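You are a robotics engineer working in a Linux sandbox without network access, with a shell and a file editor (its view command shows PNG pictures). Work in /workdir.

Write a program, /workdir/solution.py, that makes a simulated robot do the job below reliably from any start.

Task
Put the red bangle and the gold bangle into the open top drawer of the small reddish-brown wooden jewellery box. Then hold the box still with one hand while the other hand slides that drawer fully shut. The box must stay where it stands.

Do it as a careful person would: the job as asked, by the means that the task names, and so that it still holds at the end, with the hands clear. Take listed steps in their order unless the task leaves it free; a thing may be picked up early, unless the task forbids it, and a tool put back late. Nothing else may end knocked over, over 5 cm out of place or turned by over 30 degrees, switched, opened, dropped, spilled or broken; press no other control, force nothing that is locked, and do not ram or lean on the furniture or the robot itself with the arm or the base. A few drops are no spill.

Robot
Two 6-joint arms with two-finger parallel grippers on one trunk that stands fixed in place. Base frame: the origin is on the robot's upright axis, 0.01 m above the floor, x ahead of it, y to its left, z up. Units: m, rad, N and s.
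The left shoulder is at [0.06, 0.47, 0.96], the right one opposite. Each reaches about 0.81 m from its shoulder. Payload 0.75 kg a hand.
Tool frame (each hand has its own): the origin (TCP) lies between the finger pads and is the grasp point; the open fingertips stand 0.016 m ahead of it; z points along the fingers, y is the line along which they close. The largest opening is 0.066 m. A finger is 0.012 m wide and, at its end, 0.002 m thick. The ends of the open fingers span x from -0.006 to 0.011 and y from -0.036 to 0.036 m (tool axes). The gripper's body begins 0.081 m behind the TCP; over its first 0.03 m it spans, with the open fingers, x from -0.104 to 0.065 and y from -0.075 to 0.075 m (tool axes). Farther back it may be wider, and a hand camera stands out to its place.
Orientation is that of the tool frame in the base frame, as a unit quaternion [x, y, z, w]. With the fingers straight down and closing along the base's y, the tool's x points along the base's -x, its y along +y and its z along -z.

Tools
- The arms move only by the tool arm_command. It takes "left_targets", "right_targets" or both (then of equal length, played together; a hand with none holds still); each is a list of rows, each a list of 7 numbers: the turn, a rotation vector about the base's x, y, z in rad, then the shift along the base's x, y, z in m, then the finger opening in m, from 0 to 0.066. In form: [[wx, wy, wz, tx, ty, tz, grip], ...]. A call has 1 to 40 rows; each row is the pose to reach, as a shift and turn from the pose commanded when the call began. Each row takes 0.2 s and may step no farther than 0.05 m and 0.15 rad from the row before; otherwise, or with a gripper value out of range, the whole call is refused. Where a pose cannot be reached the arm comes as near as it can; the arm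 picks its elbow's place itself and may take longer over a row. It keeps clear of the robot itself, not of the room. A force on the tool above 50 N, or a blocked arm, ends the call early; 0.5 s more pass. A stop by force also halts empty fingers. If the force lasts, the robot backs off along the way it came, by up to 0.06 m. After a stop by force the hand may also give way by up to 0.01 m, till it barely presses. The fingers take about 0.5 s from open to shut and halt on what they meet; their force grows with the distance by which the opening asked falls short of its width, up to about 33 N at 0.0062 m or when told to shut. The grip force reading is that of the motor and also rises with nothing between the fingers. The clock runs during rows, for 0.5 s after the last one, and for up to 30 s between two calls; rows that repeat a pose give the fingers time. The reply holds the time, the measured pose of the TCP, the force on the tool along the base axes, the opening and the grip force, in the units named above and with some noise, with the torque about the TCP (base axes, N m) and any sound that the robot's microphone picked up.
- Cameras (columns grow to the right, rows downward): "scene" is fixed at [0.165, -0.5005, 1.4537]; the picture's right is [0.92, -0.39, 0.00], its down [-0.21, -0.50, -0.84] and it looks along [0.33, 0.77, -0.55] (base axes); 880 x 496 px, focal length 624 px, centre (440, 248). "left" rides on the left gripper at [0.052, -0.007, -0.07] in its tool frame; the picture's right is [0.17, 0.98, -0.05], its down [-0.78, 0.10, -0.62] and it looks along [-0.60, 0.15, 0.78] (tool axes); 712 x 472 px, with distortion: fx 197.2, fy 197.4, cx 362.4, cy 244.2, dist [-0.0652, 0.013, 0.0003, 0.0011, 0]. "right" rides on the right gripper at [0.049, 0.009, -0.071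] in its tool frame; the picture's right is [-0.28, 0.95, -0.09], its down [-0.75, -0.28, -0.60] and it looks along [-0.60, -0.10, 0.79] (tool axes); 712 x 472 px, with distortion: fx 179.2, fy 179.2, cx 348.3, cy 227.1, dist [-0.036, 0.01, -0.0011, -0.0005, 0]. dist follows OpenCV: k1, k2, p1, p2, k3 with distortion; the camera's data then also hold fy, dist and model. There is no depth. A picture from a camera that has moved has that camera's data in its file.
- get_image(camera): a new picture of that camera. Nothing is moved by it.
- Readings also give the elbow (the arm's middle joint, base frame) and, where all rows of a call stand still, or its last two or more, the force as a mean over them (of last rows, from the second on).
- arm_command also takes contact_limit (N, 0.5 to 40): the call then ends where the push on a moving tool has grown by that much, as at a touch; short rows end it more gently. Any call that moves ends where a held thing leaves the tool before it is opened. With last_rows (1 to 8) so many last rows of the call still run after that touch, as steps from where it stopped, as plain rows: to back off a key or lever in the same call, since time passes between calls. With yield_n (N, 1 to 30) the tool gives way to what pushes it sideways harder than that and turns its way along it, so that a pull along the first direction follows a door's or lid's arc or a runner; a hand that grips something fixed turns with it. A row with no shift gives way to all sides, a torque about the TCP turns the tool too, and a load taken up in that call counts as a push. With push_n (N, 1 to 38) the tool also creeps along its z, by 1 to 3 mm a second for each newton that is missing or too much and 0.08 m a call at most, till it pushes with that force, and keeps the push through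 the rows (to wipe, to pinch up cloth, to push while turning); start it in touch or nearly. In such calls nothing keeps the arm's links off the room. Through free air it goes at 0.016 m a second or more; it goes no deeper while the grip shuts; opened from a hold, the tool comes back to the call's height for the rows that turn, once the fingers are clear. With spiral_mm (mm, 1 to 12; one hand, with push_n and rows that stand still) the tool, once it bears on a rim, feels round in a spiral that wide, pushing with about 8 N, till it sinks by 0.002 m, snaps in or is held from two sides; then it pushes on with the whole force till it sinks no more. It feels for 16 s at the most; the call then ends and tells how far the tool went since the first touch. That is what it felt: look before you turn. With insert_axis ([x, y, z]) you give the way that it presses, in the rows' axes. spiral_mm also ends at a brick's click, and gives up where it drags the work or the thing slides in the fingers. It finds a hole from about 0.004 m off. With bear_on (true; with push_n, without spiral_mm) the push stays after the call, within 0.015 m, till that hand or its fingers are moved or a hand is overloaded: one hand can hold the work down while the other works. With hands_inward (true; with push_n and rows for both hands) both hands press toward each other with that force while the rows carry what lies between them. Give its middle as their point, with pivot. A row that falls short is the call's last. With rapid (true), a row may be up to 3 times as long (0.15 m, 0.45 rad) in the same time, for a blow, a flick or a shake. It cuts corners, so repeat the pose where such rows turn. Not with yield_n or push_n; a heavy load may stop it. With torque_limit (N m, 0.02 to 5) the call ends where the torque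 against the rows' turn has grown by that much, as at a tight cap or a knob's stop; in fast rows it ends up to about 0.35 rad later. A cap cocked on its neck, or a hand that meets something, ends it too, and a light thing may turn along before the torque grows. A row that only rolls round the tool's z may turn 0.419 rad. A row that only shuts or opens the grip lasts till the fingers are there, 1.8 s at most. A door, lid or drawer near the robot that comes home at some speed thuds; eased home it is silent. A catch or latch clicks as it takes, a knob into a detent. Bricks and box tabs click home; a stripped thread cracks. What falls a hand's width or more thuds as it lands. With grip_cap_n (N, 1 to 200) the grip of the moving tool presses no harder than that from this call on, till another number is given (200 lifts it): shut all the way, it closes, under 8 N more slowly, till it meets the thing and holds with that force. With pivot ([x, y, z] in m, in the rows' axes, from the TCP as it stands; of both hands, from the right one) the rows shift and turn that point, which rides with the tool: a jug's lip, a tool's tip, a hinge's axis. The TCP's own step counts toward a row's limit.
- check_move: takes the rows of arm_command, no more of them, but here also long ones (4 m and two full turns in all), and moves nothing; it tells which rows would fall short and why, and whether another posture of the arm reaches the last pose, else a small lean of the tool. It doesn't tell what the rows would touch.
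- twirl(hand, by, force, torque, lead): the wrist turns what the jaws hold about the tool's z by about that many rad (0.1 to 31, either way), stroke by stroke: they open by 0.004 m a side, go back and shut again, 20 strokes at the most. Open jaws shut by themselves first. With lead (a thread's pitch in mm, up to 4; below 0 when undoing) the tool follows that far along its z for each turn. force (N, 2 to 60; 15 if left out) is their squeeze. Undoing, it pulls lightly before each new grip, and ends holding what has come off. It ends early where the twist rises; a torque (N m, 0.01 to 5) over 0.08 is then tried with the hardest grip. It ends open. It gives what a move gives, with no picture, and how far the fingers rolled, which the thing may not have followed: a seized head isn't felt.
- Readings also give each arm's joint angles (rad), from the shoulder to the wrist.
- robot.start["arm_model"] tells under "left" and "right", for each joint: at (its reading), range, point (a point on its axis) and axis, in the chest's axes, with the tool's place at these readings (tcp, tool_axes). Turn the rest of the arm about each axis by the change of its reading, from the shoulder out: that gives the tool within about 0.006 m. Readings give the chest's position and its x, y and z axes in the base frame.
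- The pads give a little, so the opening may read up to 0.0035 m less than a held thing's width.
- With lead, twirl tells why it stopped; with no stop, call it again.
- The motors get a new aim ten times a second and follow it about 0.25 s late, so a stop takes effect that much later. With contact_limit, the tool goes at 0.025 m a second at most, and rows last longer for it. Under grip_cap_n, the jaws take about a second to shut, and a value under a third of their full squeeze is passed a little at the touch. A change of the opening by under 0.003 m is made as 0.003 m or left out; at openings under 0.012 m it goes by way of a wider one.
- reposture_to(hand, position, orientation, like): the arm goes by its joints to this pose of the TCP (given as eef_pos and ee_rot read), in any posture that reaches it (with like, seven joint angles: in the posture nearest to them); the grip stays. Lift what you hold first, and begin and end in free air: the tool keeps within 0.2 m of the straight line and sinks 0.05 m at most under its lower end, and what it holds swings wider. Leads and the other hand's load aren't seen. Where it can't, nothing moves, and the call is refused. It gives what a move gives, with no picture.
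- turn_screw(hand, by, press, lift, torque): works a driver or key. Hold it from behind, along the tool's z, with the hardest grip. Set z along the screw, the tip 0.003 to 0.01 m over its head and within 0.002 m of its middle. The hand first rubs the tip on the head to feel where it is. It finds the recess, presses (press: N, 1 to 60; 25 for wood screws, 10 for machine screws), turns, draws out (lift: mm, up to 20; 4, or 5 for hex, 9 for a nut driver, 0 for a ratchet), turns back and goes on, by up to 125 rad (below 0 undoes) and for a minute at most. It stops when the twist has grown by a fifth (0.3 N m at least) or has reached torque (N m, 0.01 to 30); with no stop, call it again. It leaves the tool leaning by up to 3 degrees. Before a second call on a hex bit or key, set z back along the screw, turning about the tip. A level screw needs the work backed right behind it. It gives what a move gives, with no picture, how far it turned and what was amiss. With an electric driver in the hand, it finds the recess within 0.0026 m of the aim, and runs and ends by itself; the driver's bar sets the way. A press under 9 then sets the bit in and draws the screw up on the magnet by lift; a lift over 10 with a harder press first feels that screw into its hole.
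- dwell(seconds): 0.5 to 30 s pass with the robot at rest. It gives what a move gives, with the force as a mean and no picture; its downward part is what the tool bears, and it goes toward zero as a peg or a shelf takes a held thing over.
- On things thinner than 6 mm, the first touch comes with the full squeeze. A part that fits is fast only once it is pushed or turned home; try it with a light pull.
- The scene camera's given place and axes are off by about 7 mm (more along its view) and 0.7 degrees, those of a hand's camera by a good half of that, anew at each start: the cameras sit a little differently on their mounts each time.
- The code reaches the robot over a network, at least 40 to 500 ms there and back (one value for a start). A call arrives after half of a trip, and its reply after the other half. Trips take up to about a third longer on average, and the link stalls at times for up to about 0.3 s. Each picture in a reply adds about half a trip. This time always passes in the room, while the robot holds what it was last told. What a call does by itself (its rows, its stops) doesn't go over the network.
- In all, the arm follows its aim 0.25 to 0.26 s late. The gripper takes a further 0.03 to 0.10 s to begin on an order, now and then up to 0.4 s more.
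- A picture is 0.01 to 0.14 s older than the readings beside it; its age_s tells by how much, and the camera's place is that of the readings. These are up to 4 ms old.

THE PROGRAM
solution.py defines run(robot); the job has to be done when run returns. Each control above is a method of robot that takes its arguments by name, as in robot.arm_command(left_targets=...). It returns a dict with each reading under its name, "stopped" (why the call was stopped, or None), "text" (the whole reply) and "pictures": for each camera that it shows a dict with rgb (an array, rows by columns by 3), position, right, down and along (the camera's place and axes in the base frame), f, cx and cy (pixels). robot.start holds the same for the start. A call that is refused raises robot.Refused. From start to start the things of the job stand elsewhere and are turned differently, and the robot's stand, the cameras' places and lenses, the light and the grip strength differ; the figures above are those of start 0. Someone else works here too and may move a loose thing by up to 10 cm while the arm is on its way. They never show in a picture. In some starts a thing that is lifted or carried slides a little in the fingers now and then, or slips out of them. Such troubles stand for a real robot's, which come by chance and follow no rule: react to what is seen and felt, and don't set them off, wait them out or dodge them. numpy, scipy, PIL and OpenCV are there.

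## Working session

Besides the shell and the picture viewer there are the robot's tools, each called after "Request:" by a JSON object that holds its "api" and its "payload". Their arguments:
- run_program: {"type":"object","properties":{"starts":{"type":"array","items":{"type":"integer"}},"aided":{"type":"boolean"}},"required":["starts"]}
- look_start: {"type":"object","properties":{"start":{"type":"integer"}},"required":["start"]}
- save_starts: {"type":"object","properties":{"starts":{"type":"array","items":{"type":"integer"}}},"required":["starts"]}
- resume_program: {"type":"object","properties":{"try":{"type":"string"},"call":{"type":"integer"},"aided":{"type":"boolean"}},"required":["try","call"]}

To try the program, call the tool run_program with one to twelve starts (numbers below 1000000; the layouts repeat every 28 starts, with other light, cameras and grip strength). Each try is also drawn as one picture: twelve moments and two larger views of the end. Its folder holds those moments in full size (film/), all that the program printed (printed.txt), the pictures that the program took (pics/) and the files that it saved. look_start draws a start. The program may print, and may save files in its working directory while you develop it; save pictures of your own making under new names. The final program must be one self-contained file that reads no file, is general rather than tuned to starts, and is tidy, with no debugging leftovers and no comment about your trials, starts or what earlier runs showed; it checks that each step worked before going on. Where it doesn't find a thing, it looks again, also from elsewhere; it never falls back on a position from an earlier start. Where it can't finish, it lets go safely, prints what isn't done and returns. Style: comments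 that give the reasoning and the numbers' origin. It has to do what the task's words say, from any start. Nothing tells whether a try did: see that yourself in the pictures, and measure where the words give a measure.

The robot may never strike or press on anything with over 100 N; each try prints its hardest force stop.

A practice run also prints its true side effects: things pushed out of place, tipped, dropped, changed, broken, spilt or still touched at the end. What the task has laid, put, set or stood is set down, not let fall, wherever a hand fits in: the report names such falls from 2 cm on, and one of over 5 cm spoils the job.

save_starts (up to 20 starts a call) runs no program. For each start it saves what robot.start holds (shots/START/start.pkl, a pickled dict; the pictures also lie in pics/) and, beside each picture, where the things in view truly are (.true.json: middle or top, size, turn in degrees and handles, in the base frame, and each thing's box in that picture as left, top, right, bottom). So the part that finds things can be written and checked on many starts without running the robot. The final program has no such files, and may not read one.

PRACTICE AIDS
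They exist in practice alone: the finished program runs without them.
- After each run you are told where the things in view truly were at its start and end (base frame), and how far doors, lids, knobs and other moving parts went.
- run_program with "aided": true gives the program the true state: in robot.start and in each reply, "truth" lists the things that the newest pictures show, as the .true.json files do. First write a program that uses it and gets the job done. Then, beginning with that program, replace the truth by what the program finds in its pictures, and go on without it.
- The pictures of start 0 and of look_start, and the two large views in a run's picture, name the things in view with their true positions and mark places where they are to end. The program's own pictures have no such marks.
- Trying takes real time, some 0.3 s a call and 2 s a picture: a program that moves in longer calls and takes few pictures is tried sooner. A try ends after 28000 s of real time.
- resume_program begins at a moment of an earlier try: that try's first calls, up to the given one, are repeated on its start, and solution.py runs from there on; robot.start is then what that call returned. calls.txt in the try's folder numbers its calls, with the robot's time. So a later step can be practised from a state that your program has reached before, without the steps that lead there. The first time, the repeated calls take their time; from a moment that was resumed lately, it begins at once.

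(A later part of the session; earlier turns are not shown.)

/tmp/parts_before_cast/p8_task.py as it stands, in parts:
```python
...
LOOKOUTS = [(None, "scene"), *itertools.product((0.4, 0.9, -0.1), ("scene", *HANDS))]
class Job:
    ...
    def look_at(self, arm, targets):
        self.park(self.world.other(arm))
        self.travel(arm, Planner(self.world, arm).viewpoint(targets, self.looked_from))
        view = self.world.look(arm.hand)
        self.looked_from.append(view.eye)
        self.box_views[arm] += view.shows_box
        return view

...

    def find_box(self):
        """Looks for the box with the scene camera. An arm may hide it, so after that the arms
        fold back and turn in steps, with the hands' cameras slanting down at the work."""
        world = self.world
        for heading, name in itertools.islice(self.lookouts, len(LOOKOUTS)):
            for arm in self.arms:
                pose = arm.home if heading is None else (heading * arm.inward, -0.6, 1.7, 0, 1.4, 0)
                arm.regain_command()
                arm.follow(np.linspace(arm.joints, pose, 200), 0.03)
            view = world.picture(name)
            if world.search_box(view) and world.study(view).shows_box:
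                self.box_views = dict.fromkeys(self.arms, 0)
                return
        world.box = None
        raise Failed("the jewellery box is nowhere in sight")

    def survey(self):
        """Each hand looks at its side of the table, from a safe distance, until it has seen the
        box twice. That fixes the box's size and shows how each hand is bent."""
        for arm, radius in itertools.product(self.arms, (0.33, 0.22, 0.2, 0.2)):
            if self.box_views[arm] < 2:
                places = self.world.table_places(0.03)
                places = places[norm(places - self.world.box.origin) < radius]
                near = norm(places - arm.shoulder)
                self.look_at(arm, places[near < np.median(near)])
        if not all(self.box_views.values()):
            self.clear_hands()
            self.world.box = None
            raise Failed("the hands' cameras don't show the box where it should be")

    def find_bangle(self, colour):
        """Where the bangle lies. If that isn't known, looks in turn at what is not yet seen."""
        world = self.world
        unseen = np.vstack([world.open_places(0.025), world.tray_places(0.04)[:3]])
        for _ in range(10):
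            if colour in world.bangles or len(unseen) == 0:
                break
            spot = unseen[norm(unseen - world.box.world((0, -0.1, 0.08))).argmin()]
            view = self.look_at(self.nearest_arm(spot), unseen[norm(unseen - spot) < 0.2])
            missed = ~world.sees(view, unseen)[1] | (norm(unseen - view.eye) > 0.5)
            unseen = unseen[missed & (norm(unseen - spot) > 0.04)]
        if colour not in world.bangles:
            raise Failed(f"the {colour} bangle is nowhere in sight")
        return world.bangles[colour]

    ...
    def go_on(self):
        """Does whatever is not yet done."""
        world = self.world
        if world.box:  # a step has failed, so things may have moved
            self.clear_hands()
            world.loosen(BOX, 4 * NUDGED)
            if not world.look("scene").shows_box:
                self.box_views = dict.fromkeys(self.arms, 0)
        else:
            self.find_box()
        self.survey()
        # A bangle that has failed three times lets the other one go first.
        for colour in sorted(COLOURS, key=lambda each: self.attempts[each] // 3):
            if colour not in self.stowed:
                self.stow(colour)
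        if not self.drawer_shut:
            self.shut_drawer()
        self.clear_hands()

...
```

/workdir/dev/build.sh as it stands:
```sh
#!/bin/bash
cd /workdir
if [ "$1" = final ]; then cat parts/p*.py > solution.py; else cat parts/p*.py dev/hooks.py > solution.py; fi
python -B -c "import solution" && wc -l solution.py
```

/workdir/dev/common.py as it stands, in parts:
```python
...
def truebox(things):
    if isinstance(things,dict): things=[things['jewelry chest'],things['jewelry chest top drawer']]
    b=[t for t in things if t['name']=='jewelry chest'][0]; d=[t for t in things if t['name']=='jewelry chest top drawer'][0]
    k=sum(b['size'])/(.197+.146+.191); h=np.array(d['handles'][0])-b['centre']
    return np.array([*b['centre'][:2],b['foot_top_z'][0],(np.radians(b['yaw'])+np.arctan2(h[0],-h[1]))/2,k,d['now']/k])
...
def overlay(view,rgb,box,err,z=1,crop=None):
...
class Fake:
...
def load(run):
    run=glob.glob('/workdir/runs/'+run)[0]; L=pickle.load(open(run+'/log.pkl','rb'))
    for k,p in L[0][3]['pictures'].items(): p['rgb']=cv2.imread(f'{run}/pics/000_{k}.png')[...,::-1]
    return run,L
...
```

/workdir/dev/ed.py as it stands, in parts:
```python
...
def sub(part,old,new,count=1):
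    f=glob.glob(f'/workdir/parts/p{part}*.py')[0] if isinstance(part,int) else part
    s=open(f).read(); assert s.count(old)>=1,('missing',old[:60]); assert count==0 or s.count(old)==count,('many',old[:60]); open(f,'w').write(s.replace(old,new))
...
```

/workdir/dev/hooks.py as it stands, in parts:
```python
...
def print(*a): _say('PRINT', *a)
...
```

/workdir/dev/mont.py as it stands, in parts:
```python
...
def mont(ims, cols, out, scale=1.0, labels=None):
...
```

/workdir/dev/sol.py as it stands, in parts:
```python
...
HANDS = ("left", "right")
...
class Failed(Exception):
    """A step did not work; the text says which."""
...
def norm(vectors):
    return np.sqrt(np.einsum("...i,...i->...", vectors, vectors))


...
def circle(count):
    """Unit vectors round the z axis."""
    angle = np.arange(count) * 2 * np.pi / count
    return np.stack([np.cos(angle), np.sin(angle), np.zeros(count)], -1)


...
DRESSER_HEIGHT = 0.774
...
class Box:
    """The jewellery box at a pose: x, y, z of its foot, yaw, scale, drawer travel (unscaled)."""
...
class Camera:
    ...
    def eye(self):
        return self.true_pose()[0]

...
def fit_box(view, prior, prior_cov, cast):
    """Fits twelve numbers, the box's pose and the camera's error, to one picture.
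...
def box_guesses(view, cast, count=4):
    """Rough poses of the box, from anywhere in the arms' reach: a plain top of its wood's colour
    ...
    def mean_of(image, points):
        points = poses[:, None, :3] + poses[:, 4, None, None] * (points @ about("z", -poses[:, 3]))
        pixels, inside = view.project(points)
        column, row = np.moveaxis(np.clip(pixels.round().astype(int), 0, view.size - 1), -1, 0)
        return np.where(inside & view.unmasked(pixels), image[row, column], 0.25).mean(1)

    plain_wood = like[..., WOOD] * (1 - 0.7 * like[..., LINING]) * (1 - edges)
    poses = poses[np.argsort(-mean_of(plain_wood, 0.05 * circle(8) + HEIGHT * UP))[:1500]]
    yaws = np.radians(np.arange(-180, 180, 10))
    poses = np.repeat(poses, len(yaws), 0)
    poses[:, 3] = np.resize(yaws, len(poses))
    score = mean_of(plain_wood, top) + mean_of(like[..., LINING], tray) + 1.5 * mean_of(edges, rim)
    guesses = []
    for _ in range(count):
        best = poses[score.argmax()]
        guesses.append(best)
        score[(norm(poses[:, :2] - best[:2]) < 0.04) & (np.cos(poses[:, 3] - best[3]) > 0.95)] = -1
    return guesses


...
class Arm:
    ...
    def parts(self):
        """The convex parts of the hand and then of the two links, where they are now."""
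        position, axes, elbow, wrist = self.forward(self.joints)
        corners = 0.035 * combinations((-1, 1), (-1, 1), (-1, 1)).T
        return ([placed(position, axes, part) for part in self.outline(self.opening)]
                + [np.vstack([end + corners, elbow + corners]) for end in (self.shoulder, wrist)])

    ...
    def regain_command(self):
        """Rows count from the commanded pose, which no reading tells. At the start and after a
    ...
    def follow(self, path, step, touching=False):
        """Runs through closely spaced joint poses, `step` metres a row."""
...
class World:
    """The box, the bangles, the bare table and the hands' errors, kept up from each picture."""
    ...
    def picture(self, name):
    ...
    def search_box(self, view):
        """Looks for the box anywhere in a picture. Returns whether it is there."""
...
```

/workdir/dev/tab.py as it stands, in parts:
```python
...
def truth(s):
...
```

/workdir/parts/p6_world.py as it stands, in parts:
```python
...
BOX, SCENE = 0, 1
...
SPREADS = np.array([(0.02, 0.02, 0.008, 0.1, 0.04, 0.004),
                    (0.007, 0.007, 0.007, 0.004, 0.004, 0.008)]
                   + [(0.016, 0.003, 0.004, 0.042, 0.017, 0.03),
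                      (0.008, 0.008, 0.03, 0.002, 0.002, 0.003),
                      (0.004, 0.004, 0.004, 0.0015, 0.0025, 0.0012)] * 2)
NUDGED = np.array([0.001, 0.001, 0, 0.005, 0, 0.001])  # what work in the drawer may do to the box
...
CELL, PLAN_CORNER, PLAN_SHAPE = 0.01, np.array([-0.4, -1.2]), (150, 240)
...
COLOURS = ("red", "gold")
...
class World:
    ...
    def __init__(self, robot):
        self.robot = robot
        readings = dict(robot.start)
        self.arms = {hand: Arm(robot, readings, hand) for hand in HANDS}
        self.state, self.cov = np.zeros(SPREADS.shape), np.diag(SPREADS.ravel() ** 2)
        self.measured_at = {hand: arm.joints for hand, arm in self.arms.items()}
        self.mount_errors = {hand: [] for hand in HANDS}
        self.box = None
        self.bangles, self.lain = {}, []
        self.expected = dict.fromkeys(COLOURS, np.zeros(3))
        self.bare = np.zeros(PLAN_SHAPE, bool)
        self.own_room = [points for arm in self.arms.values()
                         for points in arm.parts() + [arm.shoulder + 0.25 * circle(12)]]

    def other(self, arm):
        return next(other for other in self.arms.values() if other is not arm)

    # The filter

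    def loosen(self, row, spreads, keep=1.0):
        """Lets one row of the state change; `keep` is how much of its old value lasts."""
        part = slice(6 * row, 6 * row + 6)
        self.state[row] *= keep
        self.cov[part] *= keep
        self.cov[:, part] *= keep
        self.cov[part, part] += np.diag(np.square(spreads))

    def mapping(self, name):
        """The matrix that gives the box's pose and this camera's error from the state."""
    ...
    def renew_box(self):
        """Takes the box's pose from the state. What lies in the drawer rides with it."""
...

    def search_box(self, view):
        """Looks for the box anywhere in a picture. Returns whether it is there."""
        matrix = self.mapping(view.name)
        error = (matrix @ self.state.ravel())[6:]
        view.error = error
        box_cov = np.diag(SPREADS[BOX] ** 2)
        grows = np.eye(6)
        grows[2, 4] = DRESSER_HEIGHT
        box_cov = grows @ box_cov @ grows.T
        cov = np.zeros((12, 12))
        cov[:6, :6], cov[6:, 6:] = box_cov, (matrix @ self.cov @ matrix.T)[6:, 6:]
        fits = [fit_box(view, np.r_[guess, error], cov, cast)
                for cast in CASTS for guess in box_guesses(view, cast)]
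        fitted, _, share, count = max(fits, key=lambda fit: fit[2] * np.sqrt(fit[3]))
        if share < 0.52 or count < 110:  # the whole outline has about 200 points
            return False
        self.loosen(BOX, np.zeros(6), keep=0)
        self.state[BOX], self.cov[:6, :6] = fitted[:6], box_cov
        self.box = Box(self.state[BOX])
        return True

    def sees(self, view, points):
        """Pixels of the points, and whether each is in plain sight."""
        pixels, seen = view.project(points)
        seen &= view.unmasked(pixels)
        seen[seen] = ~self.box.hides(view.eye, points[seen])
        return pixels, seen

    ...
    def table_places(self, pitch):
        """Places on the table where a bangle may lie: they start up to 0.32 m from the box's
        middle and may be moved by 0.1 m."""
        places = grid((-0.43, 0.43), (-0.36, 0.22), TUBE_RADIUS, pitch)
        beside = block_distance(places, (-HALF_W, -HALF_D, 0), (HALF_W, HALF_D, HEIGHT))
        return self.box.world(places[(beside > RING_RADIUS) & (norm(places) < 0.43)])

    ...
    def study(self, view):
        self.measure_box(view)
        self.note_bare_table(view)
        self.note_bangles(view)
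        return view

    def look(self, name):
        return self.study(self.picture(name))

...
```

View /workdir/runs/026_start161/film.png

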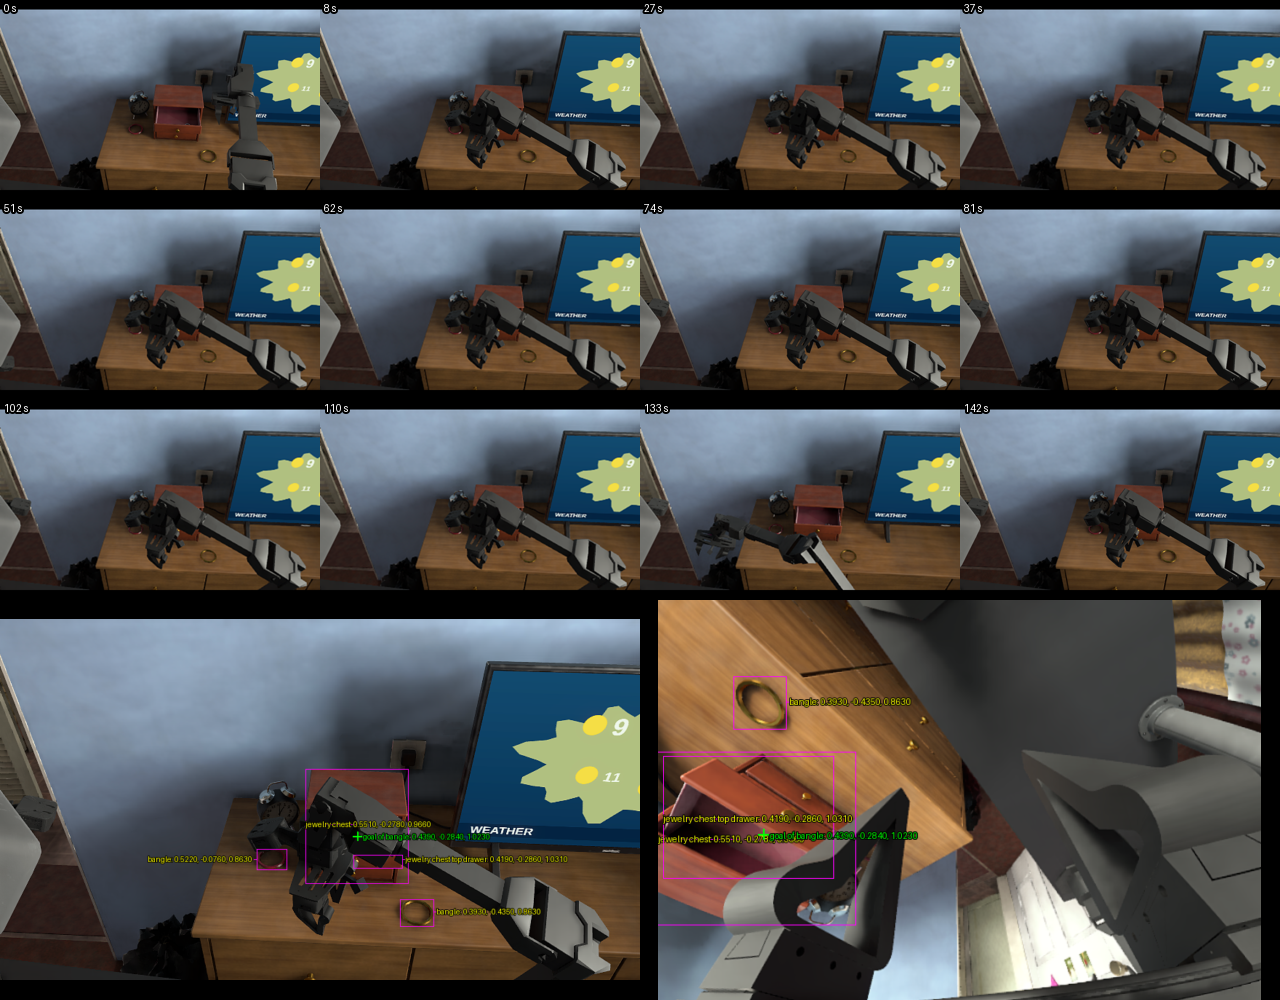

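```bash
cd /workdir && cp solution.py dev/final_b.py && ls runs/026_start161 runs/026_start161/pics | head -90 | tr '\n' ' '; cut -c1-220 runs/026_start161/calls.txt | head -70
```

```text
runs/026_start161: calls.txt film film.png pics printed.txt solution.py  runs/026_start161/pics: 000_left.json 000_left.png 000_right.json 000_right.png 000_scene.json 000_scene.png 006_scene.json 006_scene.png 009_left.json 009_left.png 017_scene.json 017_scene.png 020_left.json 020_left.png 025_scene.json 025_scene.png 027_left.json 027_left.png 032_scene.json 032_scene.png 034_left.json 034_left.png 039_scene.json 039_scene.png 044_scene.json 044_scene.png 049_scene.json 049_scene.png 051_left.json 051_left.png 054_left.json 054_left.png 062_scene.json 062_scene.png 064_left.json 064_left.png 067_left.json 067_left.png 069_left.json 069_left.png 072_left.json 072_left.png 076_right.json 076_right.png 078_right.json 078_right.png 081_right.json 081_right.png 083_right.json 083_right.png 1 1.3 s reposture_to
2 4.1 s arm_command
3 4.9 s reposture_to
4 7.9 s arm_command
5 8.0 s get_image
6 14.4 s arm_command
7 14.4 s get_image
8 19.9 s arm_command
9 23.1 s arm_command
10 27.1 s arm_command
11 30.7 s arm_command
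12 31.5 s reposture_to
13 31.6 s get_image
14 36.7 s arm_command
15 36.8 s get_image
16 39.9 s arm_command
17 44.5 s arm_command
18 45.3 s reposture_to
19 45.4 s get_image
20 48.8 s arm_command
21 48.9 s get_image
22 51.3 s arm_command
23 54.2 s arm_command
24 55.0 s reposture_to
25 55.1 s get_image
26 58.4 s arm_command
27 58.5 s get_image
28 61.8 s arm_command
29 65.2 s arm_command
30 66.0 s reposture_to
31 66.1 s get_image
32 69.6 s arm_command
33 72.6 s arm_command
34 73.4 s reposture_to
35 73.7 s get_image
36 77.2 s arm_command
37 80.1 s arm_command
38 81.0 s reposture_to
39 81.0 s get_image
40 84.7 s arm_command
41 84.7 s get_image
42 87.7 s arm_command
43 87.8 s get_image
44 93.6 s arm_command
45 94.4 s arm_command
46 98.5 s arm_command
47 102.3 s arm_command
48 103.1 s reposture_to
49 103.2 s get_image
50 106.3 s arm_command
51 106.4 s get_image
52 110.0 s arm_command
53 110.1 s get_image
54 114.0 s arm_command
55 114.1 s get_image
56 116.8 s arm_command
57 116.9 s get_image
58 121.1 s arm_command
59 125.7 s arm_command
60 125.8 s get_image
61 130.7 s arm_command
62 130.7 s get_image
63 133.0 s arm_command
64 133.1 s get_image
65 136.7 s arm_command
66 136.7 s get_image
67 142.5 s arm_command
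```

```bash
cd /workdir && cat dev/mont.py && python - <<'E'
import sys; sys.path.insert(0,'/workdir/dev')
import cv2
from mont import mont
d='runs/026_start161/pics/'
n=['000_scene','006_scene','009_left','020_left','076_right','078_right']
mont([cv2.resize(cv2.imread(d+x+'.png'),(760,470)) for x in n],2,'dev/m1.png',1,n)
E
```

```text
import sys, cv2, numpy as np
def mont(ims, cols, out, scale=1.0, labels=None):
    ims=[cv2.imread(i) if isinstance(i,str) else i for i in ims]
    ims=[cv2.resize(i,None,fx=scale,fy=scale,interpolation=cv2.INTER_AREA if scale<1 else cv2.INTER_CUBIC) for i in ims]
    h=max(i.shape[0] for i in ims); w=max(i.shape[1] for i in ims)
    rows=(len(ims)+cols-1)//cols
    M=np.zeros((rows*h,cols*w,3),np.uint8)
    for k,i in enumerate(ims):
        i=i.copy()
        if labels: cv2.putText(i,str(labels[k]),(5,20),0,0.6,(0,255,255),2)
        M[k//cols*h:k//cols*h+i.shape[0],k%cols*w:k%cols*w+i.shape[1]]=i
    cv2.imwrite(out,M)
```

View /workdir/dev/m1.png

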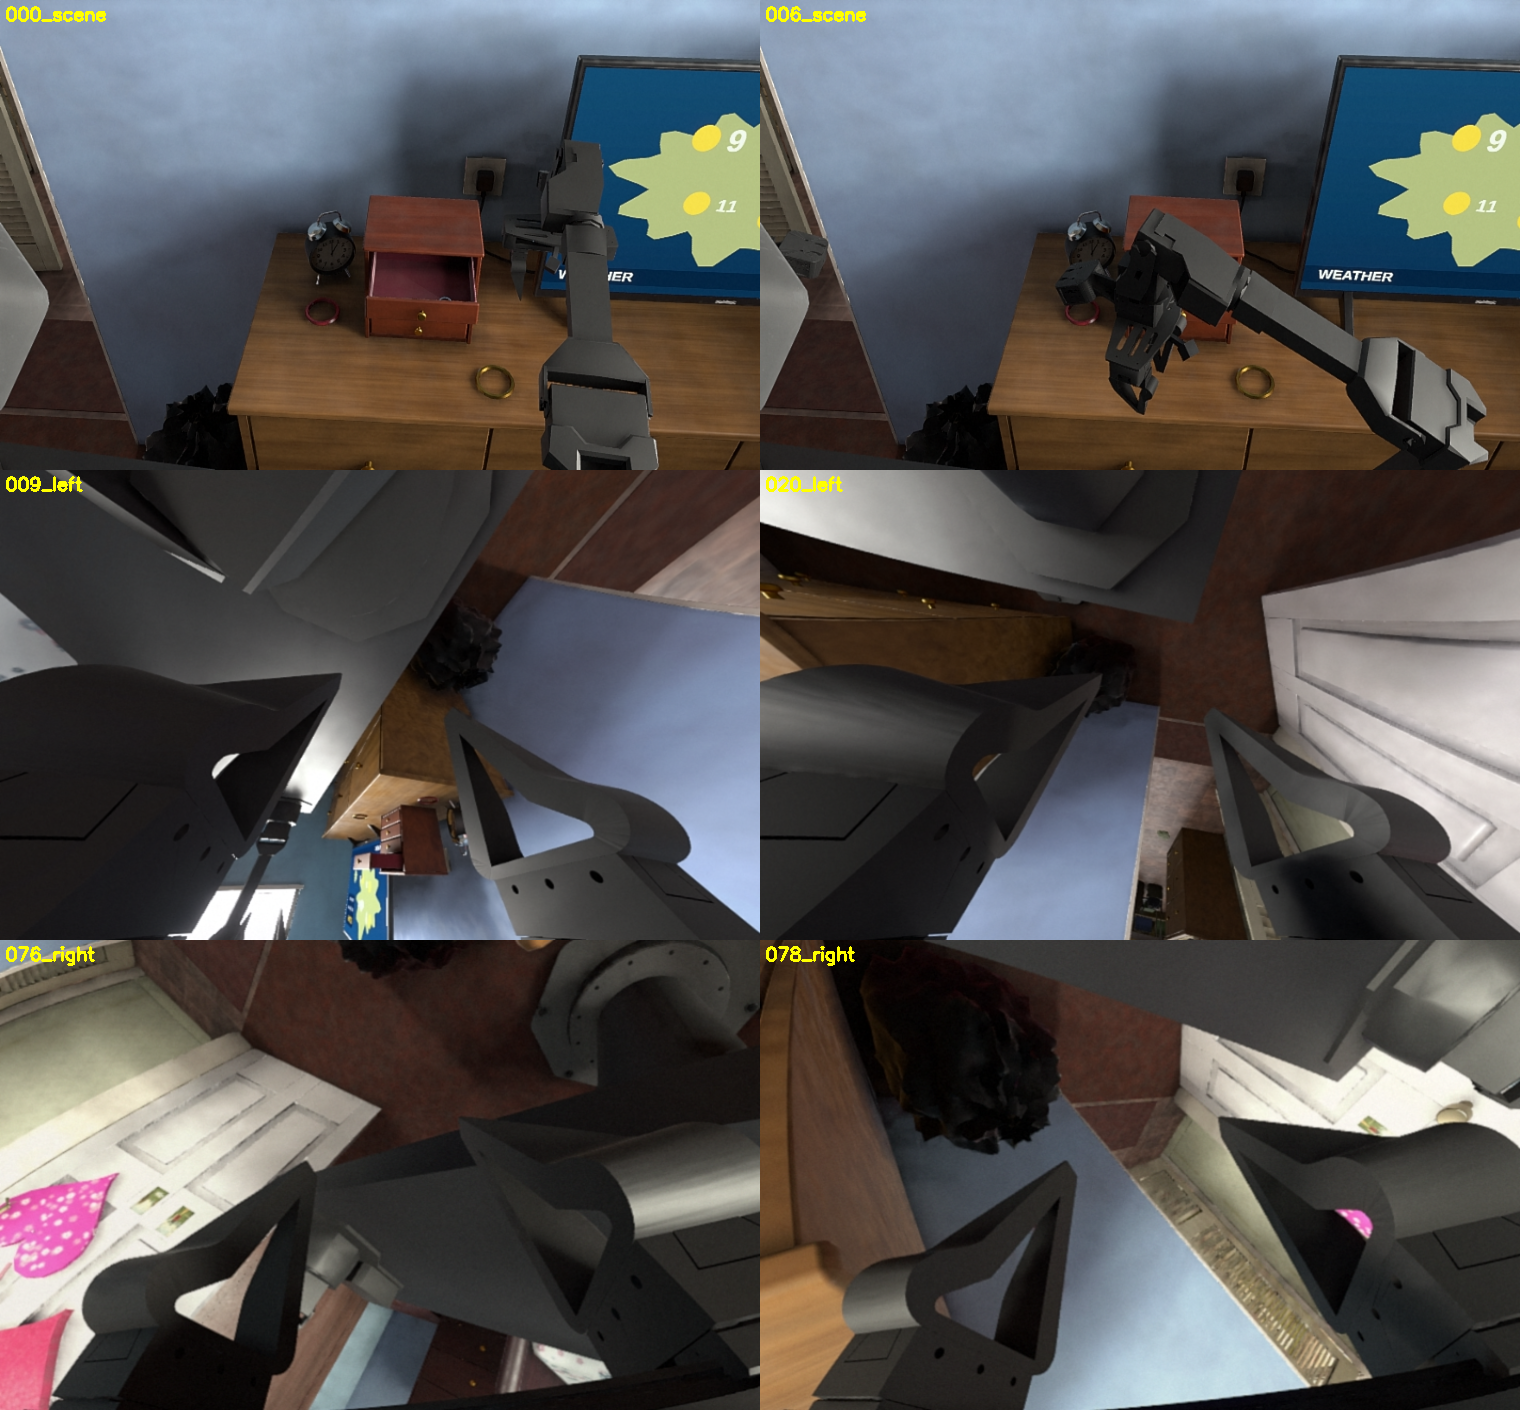

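Request:
{"api": "save_starts", "payload": {"starts": [161]}}

```text
shots/161: start.pkl, pics/000_scene.true.json, pics/000_right.true.json, pics/000_left.true.json
```

```bash
cd /workdir && cat runs/026_start161/pics/006_scene.json | head -c 700; cat > dev/t_161.py <<'E'
from common import *
d=pickle.load(open('shots/161/start.pkl','rb')); tb=truebox(truth(161)); print(tb)
w=World(Fake(d))
for a in w.arms.values(): a.readings[a.hand+'_joint angles']=np.insert((a.home-a.zero)*a.signs,2,0)
p=dict(d['pictures']['scene']); p['rgb']=cv2.imread('runs/026_start161/pics/006_scene.png')[...,::-1]
w.robot.get_image=lambda camera:{'pictures':{camera:p}}; v=w.picture('scene')
fits=[]; old=sol.fit_box
def spy(*a):
    fits.append((*old(*a),a[-1])); return fits[-1][:4]
sol.fit_box=spy; print(w.search_box(v))
fits.sort(key=lambda f:-f[2]*f[3]**.5)
for f in fits[:8]: print(f[0][:6],'%.2f'%f[2],f[3],f[4])
cv2.imwrite('dev/m1.png',overlay(v,p['rgb'],Box(fits[0][0]),fits[0][0][6:],1.4))
E
OMP_NUM_THREADS=1 python dev/t_161.py
```

```text
{"position": [-0.3669, -0.2995, 1.7175], "right": [0.1175, -0.9931, 0.0], "down": [-0.5961, -0.0706, -0.7998], "along": [0.7943, 0.094, -0.6003], "f": 681.4, "cx": 440.0, "cy": 248.0, "age_s": 0.084}[ 0.551 -0.278  0.859 -1.515  1.124  0.098]
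True
[ 0.307  0.374  0.709 -2.434  0.929  0.098] 0.54 186 0.15
[ 0.337  0.398  0.706 -2.435  0.926  0.098] 0.49 193 0.15
[ 0.353 -0.051  0.77   0.07   1.005  0.098] 0.31 137 -0.15
[ 0.298  0.393  0.682 -2.908  0.896  0.098] 0.33 114 0.15
[ 0.307  0.399  0.677 -2.906  0.888  0.098] 0.31 120 0
[ 0.359  0.451  0.742 -0.805  0.967  0.097] 0.28 135 0
[ 0.326 -0.037  0.738  0.468  0.967  0.098] 0.22 170 -0.15
[ 0.35   0.45   0.691 -1.112  0.904  0.097] 0.24 140 0
```

View /workdir/dev/m1.png

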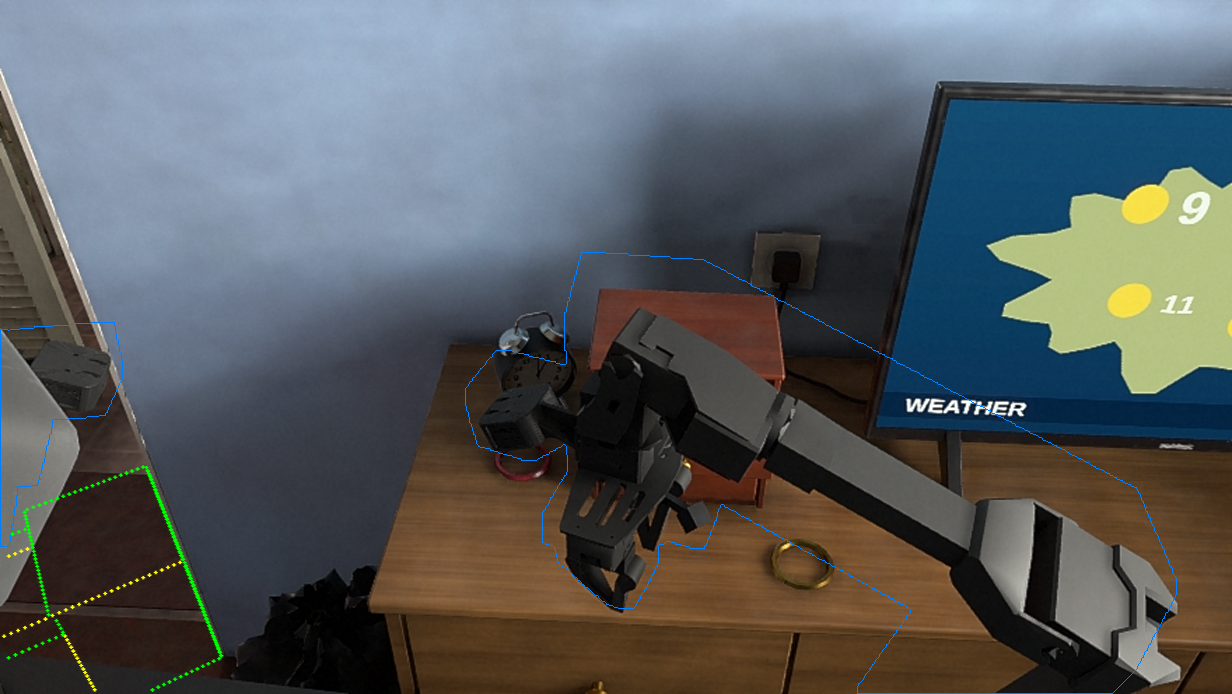

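```bash
cd /workdir && cat dev/ed.py && python - <<'E'
import sys; sys.path.insert(0,'/workdir/dev')
from ed import *
sub(3,'''    yaws = np.radians(np.arange(-180, 180, 10))
    poses = np.repeat(poses, len(yaws), 0)
    poses[:, 3] = np.resize(yaws, len(poses))
''','''    aside = np.radians(np.arange(-90, 91, 7.5))  # a drawer that can be reached faces the robot
    poses = np.repeat(poses, len(aside), 0)
    poses[:, 3] = np.arctan2(-poses[:, 0], poses[:, 1]) + np.resize(aside, len(poses))
''')
sub(6,'''        self.state, self.cov = np.zeros(SPREADS.shape), np.diag(SPREADS.ravel() ** 2)
        self.measured_at = {hand: arm.joints for hand, arm in self.arms.items()}
        self.mount_errors = {hand: [] for hand in HANDS}
        self.box = None
        self.bangles, self.lain = {}, []
        self.expected = dict.fromkeys(COLOURS, np.zeros(3))
        self.bare = np.zeros(PLAN_SHAPE, bool)
        self.own_room = [points for arm in self.arms.values()
                         for points in arm.parts() + [arm.shoulder + 0.25 * circle(12)]]
''','''        self.measured_at = {hand: arm.joints for hand, arm in self.arms.items()}
        self.mount_errors = {hand: [] for hand in HANDS}
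        self.own_room = [points for arm in self.arms.values()
                         for points in arm.parts() + [arm.shoulder + 0.25 * circle(12)]]
        self.forget()

    def forget(self):
        """Drops the box and all that was reckoned from it."""
        self.state, self.cov = np.zeros(SPREADS.shape), np.diag(SPREADS.ravel() ** 2)
        self.box = None
        self.bangles, self.lain = {}, []
        self.expected = dict.fromkeys(COLOURS, np.zeros(3))
        self.bare = np.zeros(PLAN_SHAPE, bool)
''')
s=open('parts/p6_world.py').read()
a=s.index('    def search_box(self, view):'); b=s.index('    def sees(self')
s=s[:a]+'''    def search_box(self, views):
        """Looks for the box anywhere in these pictures of one camera. Returns whether it is there.
        """
        grows = np.eye(6)
        grows[2, 4] = DRESSER_HEIGHT
        self.cov[:6, :6] = grows @ np.diag(SPREADS[BOX] ** 2) @ grows.T
        matrix = self.mapping(views[0].name)
        fits = [fit_box(view, np.r_[guess, np.zeros(6)], matrix @ self.cov @ matrix.T, cast)
                for view in views for cast in CASTS for guess in box_guesses(view, cast)]
        fitted, _, share, count = max(fits, key=lambda fit: fit[2] * np.sqrt(fit[3]))
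        # The whole outline has about 200 points. Among so many fits, a false one may have half of
        # them on edges, on a reddish floor for one.
        if share > 0.58 and count > 110:
            self.state[BOX] = fitted[:6]
            self.renew_box()
        return self.box is not None

'''+s[b:]
open('parts/p6_world.py','w').write(s)
sub(6,'''"""Looks for the box anywhere in these pictures of one camera. Returns whether it is there.
        """''','''"""Looks for the box anywhere in one camera's pictures. Returns whether it is there."""''')
s=open('parts/p8_task.py').read()
a=s.index('    def find_box(self):'); b=s.index('    def find_bangle(')
s=s[:a]+'''    def find_box(self):
        """Looks for the box with the scene camera, before and after the arms go home. If they hide
        it both times, they fold back and turn in steps, their cameras slanting down at the work."""
        world = self.world
        for heading, name in itertools.islice(self.lookouts, len(LOOKOUTS)):
            views = [world.picture(name)] if heading is None else []
            for arm in self.arms:
                pose = arm.home if heading is None else (heading * arm.inward, -0.6, 1.7, 0, 1.4, 0)
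                arm.regain_command()
                arm.follow(np.linspace(arm.joints, pose, 200), 0.03)
            views.append(world.picture(name))
            if world.search_box(views) and any([world.study(view).shows_box for view in views]):
                self.box_views = dict.fromkeys(self.arms, 0)
                return
            world.forget()
        raise Failed("the jewellery box is nowhere in sight")

    def survey(self):
        """Each hand looks at its side of the table, from a safe distance, until it has seen the
        box twice. That fixes the box's size and shows how each hand is bent."""
        for arm, radius in itertools.product(self.arms, (0.33, 0.22, 0.2, 0.2)):
            if self.box_views[arm] < 2:
                places = self.world.table_places(0.03)
                places = places[norm(places - self.world.box.origin) < radius]
                near = norm(places - arm.shoulder)
                self.look_at(arm, places[near < np.median(near)])
        if not all(self.box_views.values()):
            raise Failed("the hands' cameras don't show the box where it should be")

'''+s[b:]
open('parts/p8_task.py','w').write(s)
sub(8,'''            world.loosen(BOX, 4 * NUDGED)
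            if not world.look("scene").shows_box:
                self.box_views = dict.fromkeys(self.arms, 0)
        else:
            self.find_box()
''','''            world.loosen(BOX, 4 * NUDGED)
            if not any(self.box_views.values()):  # no hand bears out that this is the box
                world.forget()
            elif not world.look("scene").shows_box:
                self.box_views = dict.fromkeys(self.arms, 0)
        if not world.box:
            self.find_box()
''')
E
dev/build.sh; awk 'length>100' parts/*
```

```text
import glob
def sub(part,old,new,count=1):
    f=glob.glob(f'/workdir/parts/p{part}*.py')[0] if isinstance(part,int) else part
    s=open(f).read(); assert s.count(old)>=1,('missing',old[:60]); assert count==0 or s.count(old)==count,('many',old[:60]); open(f,'w').write(s.replace(old,new))
def span(part,a,b,new):
    f=glob.glob(f'/workdir/parts/p{part}*.py')[0] if isinstance(part,int) else part
    s=open(f).read(); i=s.index(a); j=len(s) if b is None else s.index(b,i+1); open(f,'w').write(s[:i]+new+s[j:])
2060 solution.py
```

```bash
cd /workdir && sed -i 's/w.search_box(v)/w.search_box([v])/' dev/t_*.py && OMP_NUM_THREADS=1 python dev/t_161.py | head -5 && time OMP_NUM_THREADS=1 python dev/t_search.py
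```

```text
[ 0.551 -0.278  0.859 -1.515  1.124  0.098]
False
[ 0.361  0.425  0.72  -2.432  0.942  0.098] 0.50 171 0.15
[ 0.332  0.423  0.624 -1.481  0.813  0.093] 0.36 179 -0.15
[ 0.316  0.402  0.675 -0.833  0.883  0.096] 0.32 186 -0.15
110 true share [0.6  0.68 0.77] false [0.36  0.496 0.55 ]
17 True True 0.7 245 0.52
21 False True 0.81 91 0.35
22 True True 0.76 253 0.51
24 True True 0.84 240 0.55
32 False False 0.5 91 0.33
46 True True 0.79 205 0.51
68 True True 0.77 197 0.51
020_start68 True True 0.77 197 0.51
real	2m1.905s
user	3m40.397s
sys	0m17.602s
```

Request:
{"api": "run_program", "payload": {"starts": [161,162,190,154], "aided": true}}

```text
start 161: the program ran to its end; ended at 197 s after 141 calls; force stops 0; side effects: none; picture: runs/028_start161/film.png
truly, at the start (base frame, m): bangle middle [0.522, -0.076, 0.863], turned -41.0 degrees; jewels drawer4 top [0.439, -0.284, 1.023], turned -87.0 degrees; bangle middle [0.393, -0.435, 0.863], turned 147.0 degrees; jewelry chest middle [0.551, -0.278, 0.966], turned -87.0 degrees; jewelry chest top drawer middle [0.419, -0.286, 1.031], slid to 0.1096 (shut 0.0, open 0.11); finger ring middle [0.392, -0.277, 1.026], turned -88.0 degrees; finger ring middle [0.388, -0.225, 1.026], turned -86.0 degrees; jewelry chest third drawer middle [0.529, -0.279, 0.983], slid to 0.0 (shut 0.0, open 0.11); jewelry chest second drawer middle [0.529, -0.279, 0.935], slid to 0.0 (shut 0.0, open 0.11); jewelry chest bottom drawer middle [0.529, -0.279, 0.888], slid to 0.0 (shut 0.0, open 0.11)
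truly, at the end (base frame, m): bangle middle [0.567, -0.233, 1.028], turned -19.0 degrees; bangle middle [0.571, -0.317, 1.028], turned 154.0 degrees; jewelry chest middle [0.551, -0.278, 0.966], turned -87.0 degrees; jewelry chest top drawer middle [0.529, -0.279, 1.031], slid to 0.0 (shut 0.0, open 0.11); finger ring middle [0.498, -0.219, 1.026], turned -86.0 degrees; finger ring middle [0.502, -0.271, 1.026], turned -88.0 degrees; finger ring middle [0.512, -0.324, 1.026], turned -83.0 degrees; jewelry chest third drawer middle [0.528, -0.279, 0.983], slid to 0.0004 (shut 0.0, open 0.11)
truly, parts that move: jewelry chest top drawer slides from 0 (shut) to 110 (open) mm: 109.6 at the start, -0 to 109.6 on the way, 0 at the end; jewelry chest third drawer slides from 0 (shut) to 110 (open) mm: 0 at the start, 0 to 0.4 on the way, 0.4 at the end; jewelry chest second drawer slides from 0 (shut) to 110 (open) mm: 0 at the start, 0 to 0.1 on the way, 0.1 at the end; jewelry chest bottom drawer slides from 0 (shut) to 110 (open) mm: 0 at the start, 0 to 0 on the way, 0 at the end; bureau top left drawer slides from 0 (shut) to 355 (open) mm: 0 at the start, 0 to 0 on the way, 0 at the end; bureau top centre drawer slides from 0 (shut) to 355 (open) mm: 0 at the start, 0 to 0 on the way, 0 at the end

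start 162: the program ran to its end; ended at 196 s after 148 calls; force stops 0; side effects: none; picture: runs/028_start162/film.png
truly, at the start (base frame, m): bangle middle [0.439, 0.085, 0.861], turned 166.0 degrees; jewels drawer4 top [0.567, 0.012, 1.022], turned -42.0 degrees; bangle middle [0.667, -0.193, 0.861], turned 24.0 degrees; jewelry chest middle [0.643, 0.097, 0.964], turned -42.0 degrees; jewelry chest top drawer middle [0.554, -0.003, 1.03], slid to 0.1103 (shut 0.0, open 0.11)
truly, at the end (base frame, m): bangle middle [0.625, 0.138, 1.026], turned -180.0 degrees; bangle middle [0.679, 0.076, 1.026], turned 40.0 degrees; jewelry chest middle [0.643, 0.097, 0.964], turned -42.0 degrees; jewelry chest top drawer middle [0.628, 0.08, 1.03], slid to 0.0 (shut 0.0, open 0.11)
truly, parts that move: jewelry chest top drawer slides from 0 (shut) to 110 (open) mm: 110.3 at the start, -0 to 110.3 on the way, 0 at the end; jewelry chest third drawer slides from 0 (shut) to 110 (open) mm: 0 at the start, 0 to 0 on the way, 0 at the end; jewelry chest second drawer slides from 0 (shut) to 110 (open) mm: 0 at the start, 0 to 0 on the way, 0 at the end; jewelry chest bottom drawer slides from 0 (shut) to 110 (open) mm: 0 at the start, 0 to 0 on the way, 0 at the end; bureau top left drawer slides from 0 (shut) to 357 (open) mm: 0 at the start, 0 to 0 on the way, 0 at the end; bureau top centre drawer slides from 0 (shut) to 357 (open) mm: 0 at the start, 0 to 0 on the way, 0 at the end

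start 190: the program ran to its end; ended at 228 s after 156 calls; force stops 0; side effects: none; picture: runs/028_start190/film.png
truly, at the start (base frame, m): bangle middle [0.439, 0.085, 0.861], turned 166.0 degrees; jewels drawer4 top [0.567, 0.012, 1.022], turned -42.0 degrees; bangle middle [0.667, -0.193, 0.861], turned 24.0 degrees; jewelry chest middle [0.643, 0.097, 0.964], turned -42.0 degrees; jewelry chest top drawer middle [0.554, -0.003, 1.03], slid to 0.1103 (shut 0.0, open 0.11)
truly, at the end (base frame, m): bangle middle [0.622, 0.14, 1.026], turned 171.0 degrees; bangle middle [0.683, 0.074, 1.026], turned 48.0 degrees; jewelry chest middle [0.643, 0.097, 0.964], turned -42.0 degrees; jewelry chest top drawer middle [0.627, 0.08, 1.03], slid to 0.0 (shut 0.0, open 0.11)
truly, parts that move: jewelry chest top drawer slides from 0 (shut) to 110 (open) mm: 110.3 at the start, -0 to 110.3 on the way, 0 at the end; jewelry chest third drawer slides from 0 (shut) to 110 (open) mm: 0 at the start, 0 to 0.4 on the way, 0.4 at the end; jewelry chest second drawer slides from 0 (shut) to 110 (open) mm: 0 at the start, 0 to 0.4 on the way, 0.4 at the end; jewelry chest bottom drawer slides from 0 (shut) to 110 (open) mm: 0 at the start, 0 to 0.6 on the way, 0.6 at the end; bureau top left drawer slides from 0 (shut) to 357 (open) mm: 0 at the start, 0 to 0 on the way, 0 at the end; bureau top centre drawer slides from 0 (shut) to 357 (open) mm: 0 at the start, 0 to 0 on the way, 0 at the end

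start 154: the program ran to its end; ended at 220 s after 146 calls; force stops 0; side effects: none; picture: runs/028_start154/film.png
truly, at the start (base frame, m): bangle middle [0.476, 0.267, 0.736], turned -94.0 degrees; jewels drawer4 top [0.595, 0.033, 0.874], turned -21.0 degrees; bangle middle [0.581, -0.048, 0.736], turned -169.0 degrees; jewelry chest middle [0.63, 0.123, 0.825], turned -21.0 degrees; jewelry chest top drawer middle [0.589, 0.017, 0.881], slid to 0.0941 (shut 0.0, open 0.094); finger ring middle [0.531, 0.014, 0.877], turned -21.0 degrees; finger ring middle [0.573, -0.001, 0.877], turned -22.0 degrees; finger ring middle [0.618, -0.013, 0.877], turned -18.0 degrees; jewelry chest third drawer middle [0.623, 0.105, 0.84], slid to 0.0 (shut 0.0, open 0.094); alarm clock middle [0.567, 0.344, 0.803], turned -76.0 degrees
truly, at the end (base frame, m): jewels drawer4 top [0.629, 0.12, 0.874], turned -21.0 degrees; bangle middle [0.599, 0.151, 0.885], turned 178.0 degrees; jewelry chest middle [0.63, 0.123, 0.825], turned -21.0 degrees; jewelry chest top drawer middle [0.623, 0.105, 0.881], slid to 0.0 (shut 0.0, open 0.094)
truly, parts that move: jewelry chest top drawer slides from 0 (shut) to 94 (open) mm: 94.1 at the start, -0 to 94.1 on the way, 0 at the end; jewelry chest third drawer slides from 0 (shut) to 94 (open) mm: 0 at the start, 0 to 0 on the way, 0 at the end; jewelry chest second drawer slides from 0 (shut) to 94 (open) mm: 0 at the start, 0 to 0 on the way, 0 at the end; jewelry chest bottom drawer slides from 0 (shut) to 94 (open) mm: 0 at the start, 0 to 0 on the way, 0 at the end; bureau top left drawer slides from 0 (shut) to 305 (open) mm: 0 at the start, 0 to 0 on the way, 0 at the end; bureau middle left drawer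 slides from 0 (shut) to 305 (open) mm: 0 at the start, 0 to 0 on the way, 0 at the end; bureau top centre drawer slides from 0 (shut) to 305 (open) mm: 0 at the start, 0 to 0 on the way, 0 at the end
```

```bash
cd /workdir && grep -n "view\|PRINT\|push\|==" runs/028_start154/log.txt | tail -12 | cut -c1-230; grep "push\|feel" runs/028_start162/log.txt | tail -2 | cut -c1-900; grep "push\|feel" runs/028_start190/log.txt | tail -2| cut -c1-900; ls runs/026_start162/film runs/026_start162/pics/*.png | xargs -n1 basename | tr '\n' ' '; awk '{print $1,$2,$4}' runs/026_start162/calls.txt | grep -v arm_command | tr '\n' ';'
```

```text
94: 75 113.3 view right NO 0.00 0 boxerr [0.2 0.8 -0.1 0.2 -1.1 -2.2] cam [0.1 0.0 -0.6 1.1 -5.6 1.5] true bangles [-36 -84 152]t0 [21 -177 3]t0 [-38 -18 23]t0
97: 76 115.8 == put_in gold
99: 78 120.5 view right ok 0.39 96 boxerr [0.9 1.6 0.3 0.2 -1.1 -1.8] cam [0.1 0.2 -0.4 0.5 -1.7 1.0] true bangles [-36 -85 152]t0 [-39 -123 199]t5
109: 90 132.6 view right ok 0.40 97 boxerr [0.8 1.5 0.4 0.1 -1.1 -1.1] cam [0.2 0.2 -0.4 0.5 -1.5 1.0] true bangles [-36 -84 152]t0 [-41 -83 159]t0
113: 93 140.9 view right ok 0.33 129 boxerr [1.0 1.8 0.5 0.2 -1.1 0.9] cam [0.9 0.4 -0.4 -1.4 1.2 1.6] true bangles [-36 -84 151]t0 [-41 -83 159]t0
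116: 93 140.9 == shut_drawer
119: 97 154.4 view left ok 0.33 67 boxerr [1.3 1.6 0.3 0.1 -1.0 0.7] cam [1.1 -0.8 -5.6 0.6 5.6 -3.0] true bangles [-37 -84 152]t0 [-42 -83 159]t0
122:101 162.9 view right ok 0.37 147 boxerr [1.4 1.0 0.3 0.3 -1.0 -0.0] cam [1.6 0.5 -0.4 1.5 -6.7 -2.8] true bangles [-37 -84 152]t0 [-42 -82 159]t0
125:138 194.8   push right 102.5 9.7/0.0/17 21.0/0.0/18 32.1/0.0/18 43.9/0.0/20 54.7/0.0/21 65.7/0.0/20 77.0/0.0/23 79.0/0.0/22 80.6/0.0/23 82.0/0.0/23 83.0/0.1/24 84.8/0.0/23 86.0/0.0/24 87.6/0.0/24 89.8/0.0/24 91.1/0.0/24 92.8/0
130:145 214.4 view right ok 0.46 104 boxerr [2.2 2.4 0.2 0.5 -1.1 2.5] cam [1.0 -0.0 -0.3 -1.6 1.6 -0.1] true bangles [-36 12 152]t0 [-42 13 159]t0
133:145 214.4 == clear_hands
135:146 220.3 PRINT Done.
117 156.1   feel left exp 13.9 went 12.2 0.2/2.1/9 4.6/0.0/8 7.4/0.0/8 8.7/1.0/9 11.9/0.0/8 11.7/2.5/10 11.4/5.1/10 12.3/6.4/11 11.5/9.4/12 12.2/11.0/13 12.5/13.0/13 12.7/15.0/14 12.7/17.3/16 12.4/19.8/17 12.6/21.8/16 12.2/24.5/20 
142 176.9   push right 120.3 12.3/0.0/20 22.2/0.0/20 32.2/0.0/20 43.3/0.0/21 53.9/0.0/22 65.0/0.0/23 75.7/0.0/24 86.9/0.0/27 97.6/0.0/27 98.4/0.3/28 99.4/0.4/29 100.9/0.0/29 102.4/0.0/29 104.1/0.0/30 105.8/0.0/29 107.7/0.0/30 108.9/0.0/31 111.2/0.0/31 112.3/0.0/32 113.4/0.1/31 114.4/0.2/21 116.0/0.0/31 118.2/0.0/33 119.2/0.1/34 119.4/1.0/41 
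123 180.5   feel left exp 12.1 went 11.7 3.1/0.0/8 2.4/2.9/8 5.1/2.5/9 8.1/1.8/8 10.5/1.6/10 11.4/3.0/10 10.3/6.2/10 11.2/7.5/12 9.9/10.8/12 11.3/11.6/14 10.2/14.9/14 10.8/16.5/16 10.9/18.7/17 11.0/20.8/18 11.7/22.4/21 
149 205.4   push right 119.1 11.6/0.0/18 24.0/0.0/19 34.8/0.0/19 47.7/0.0/19 58.3/0.0/21 70.8/0.0/20 82.7/0.0/22 94.9/0.0/23 97.4/0.0/23 98.2/0.3/24 100.5/0.0/24 101.2/0.4/25 102.9/0.0/24 104.4/0.0/24 105.5/0.1/24 107.4/0.0/24 109.1/0.0/24 110.7/0.0/24 111.4/0.4/26 113.3/0.0/25 114.8/0.0/24 116.7/0.0/24 118.4/0.0/27 119.7/0.0/25 121.2/0.0/26 122.2/0.1/33 
000_left.png 000_right.png 000_scene.png 006_scene.png 009_left.png 011_left.png 015_right.png 018_right.png 022_left.png 025_left.png 040_left.png 044_left.png 046_left.png 048_left.png 067_left.png 070_left.png 075_right.png 078_right.png 081_right.png 098_right.png 102_right.png 118_right.png 120_right.png 124_left.png 128_right.png 184_right.png film: 00_0s.png 01_14s.png 02_26s.png 03_45s.png 04_62s.png 05_79s.png 06_93s.png 07_111s.png 08_131s.png 09_159s.png 10_177s.png 11_208s.png 1 0.8 reposture_to;3 4.3 reposture_to;5 7.1 get_image;7 14.2 get_image;9 16.8 get_image;12 23.7 get_image;14 26.5 get_image;17 38.6 get_image;19 40.2 get_image;32 50.6 get_image;35 56.8 get_image;37 59.2 get_image;39 60.6 get_image;55 76.4 get_image;57 79.4 get_image;61 90.9 get_image;63 92.9 get_image;66 95.9 get_image;81 107.8 get_image;84 114.4 get_image;97 131.4 get_image;99 134.5 get_image;102 144.9 get_image;105 150.9 get_image;156 202.9 get_image;
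```

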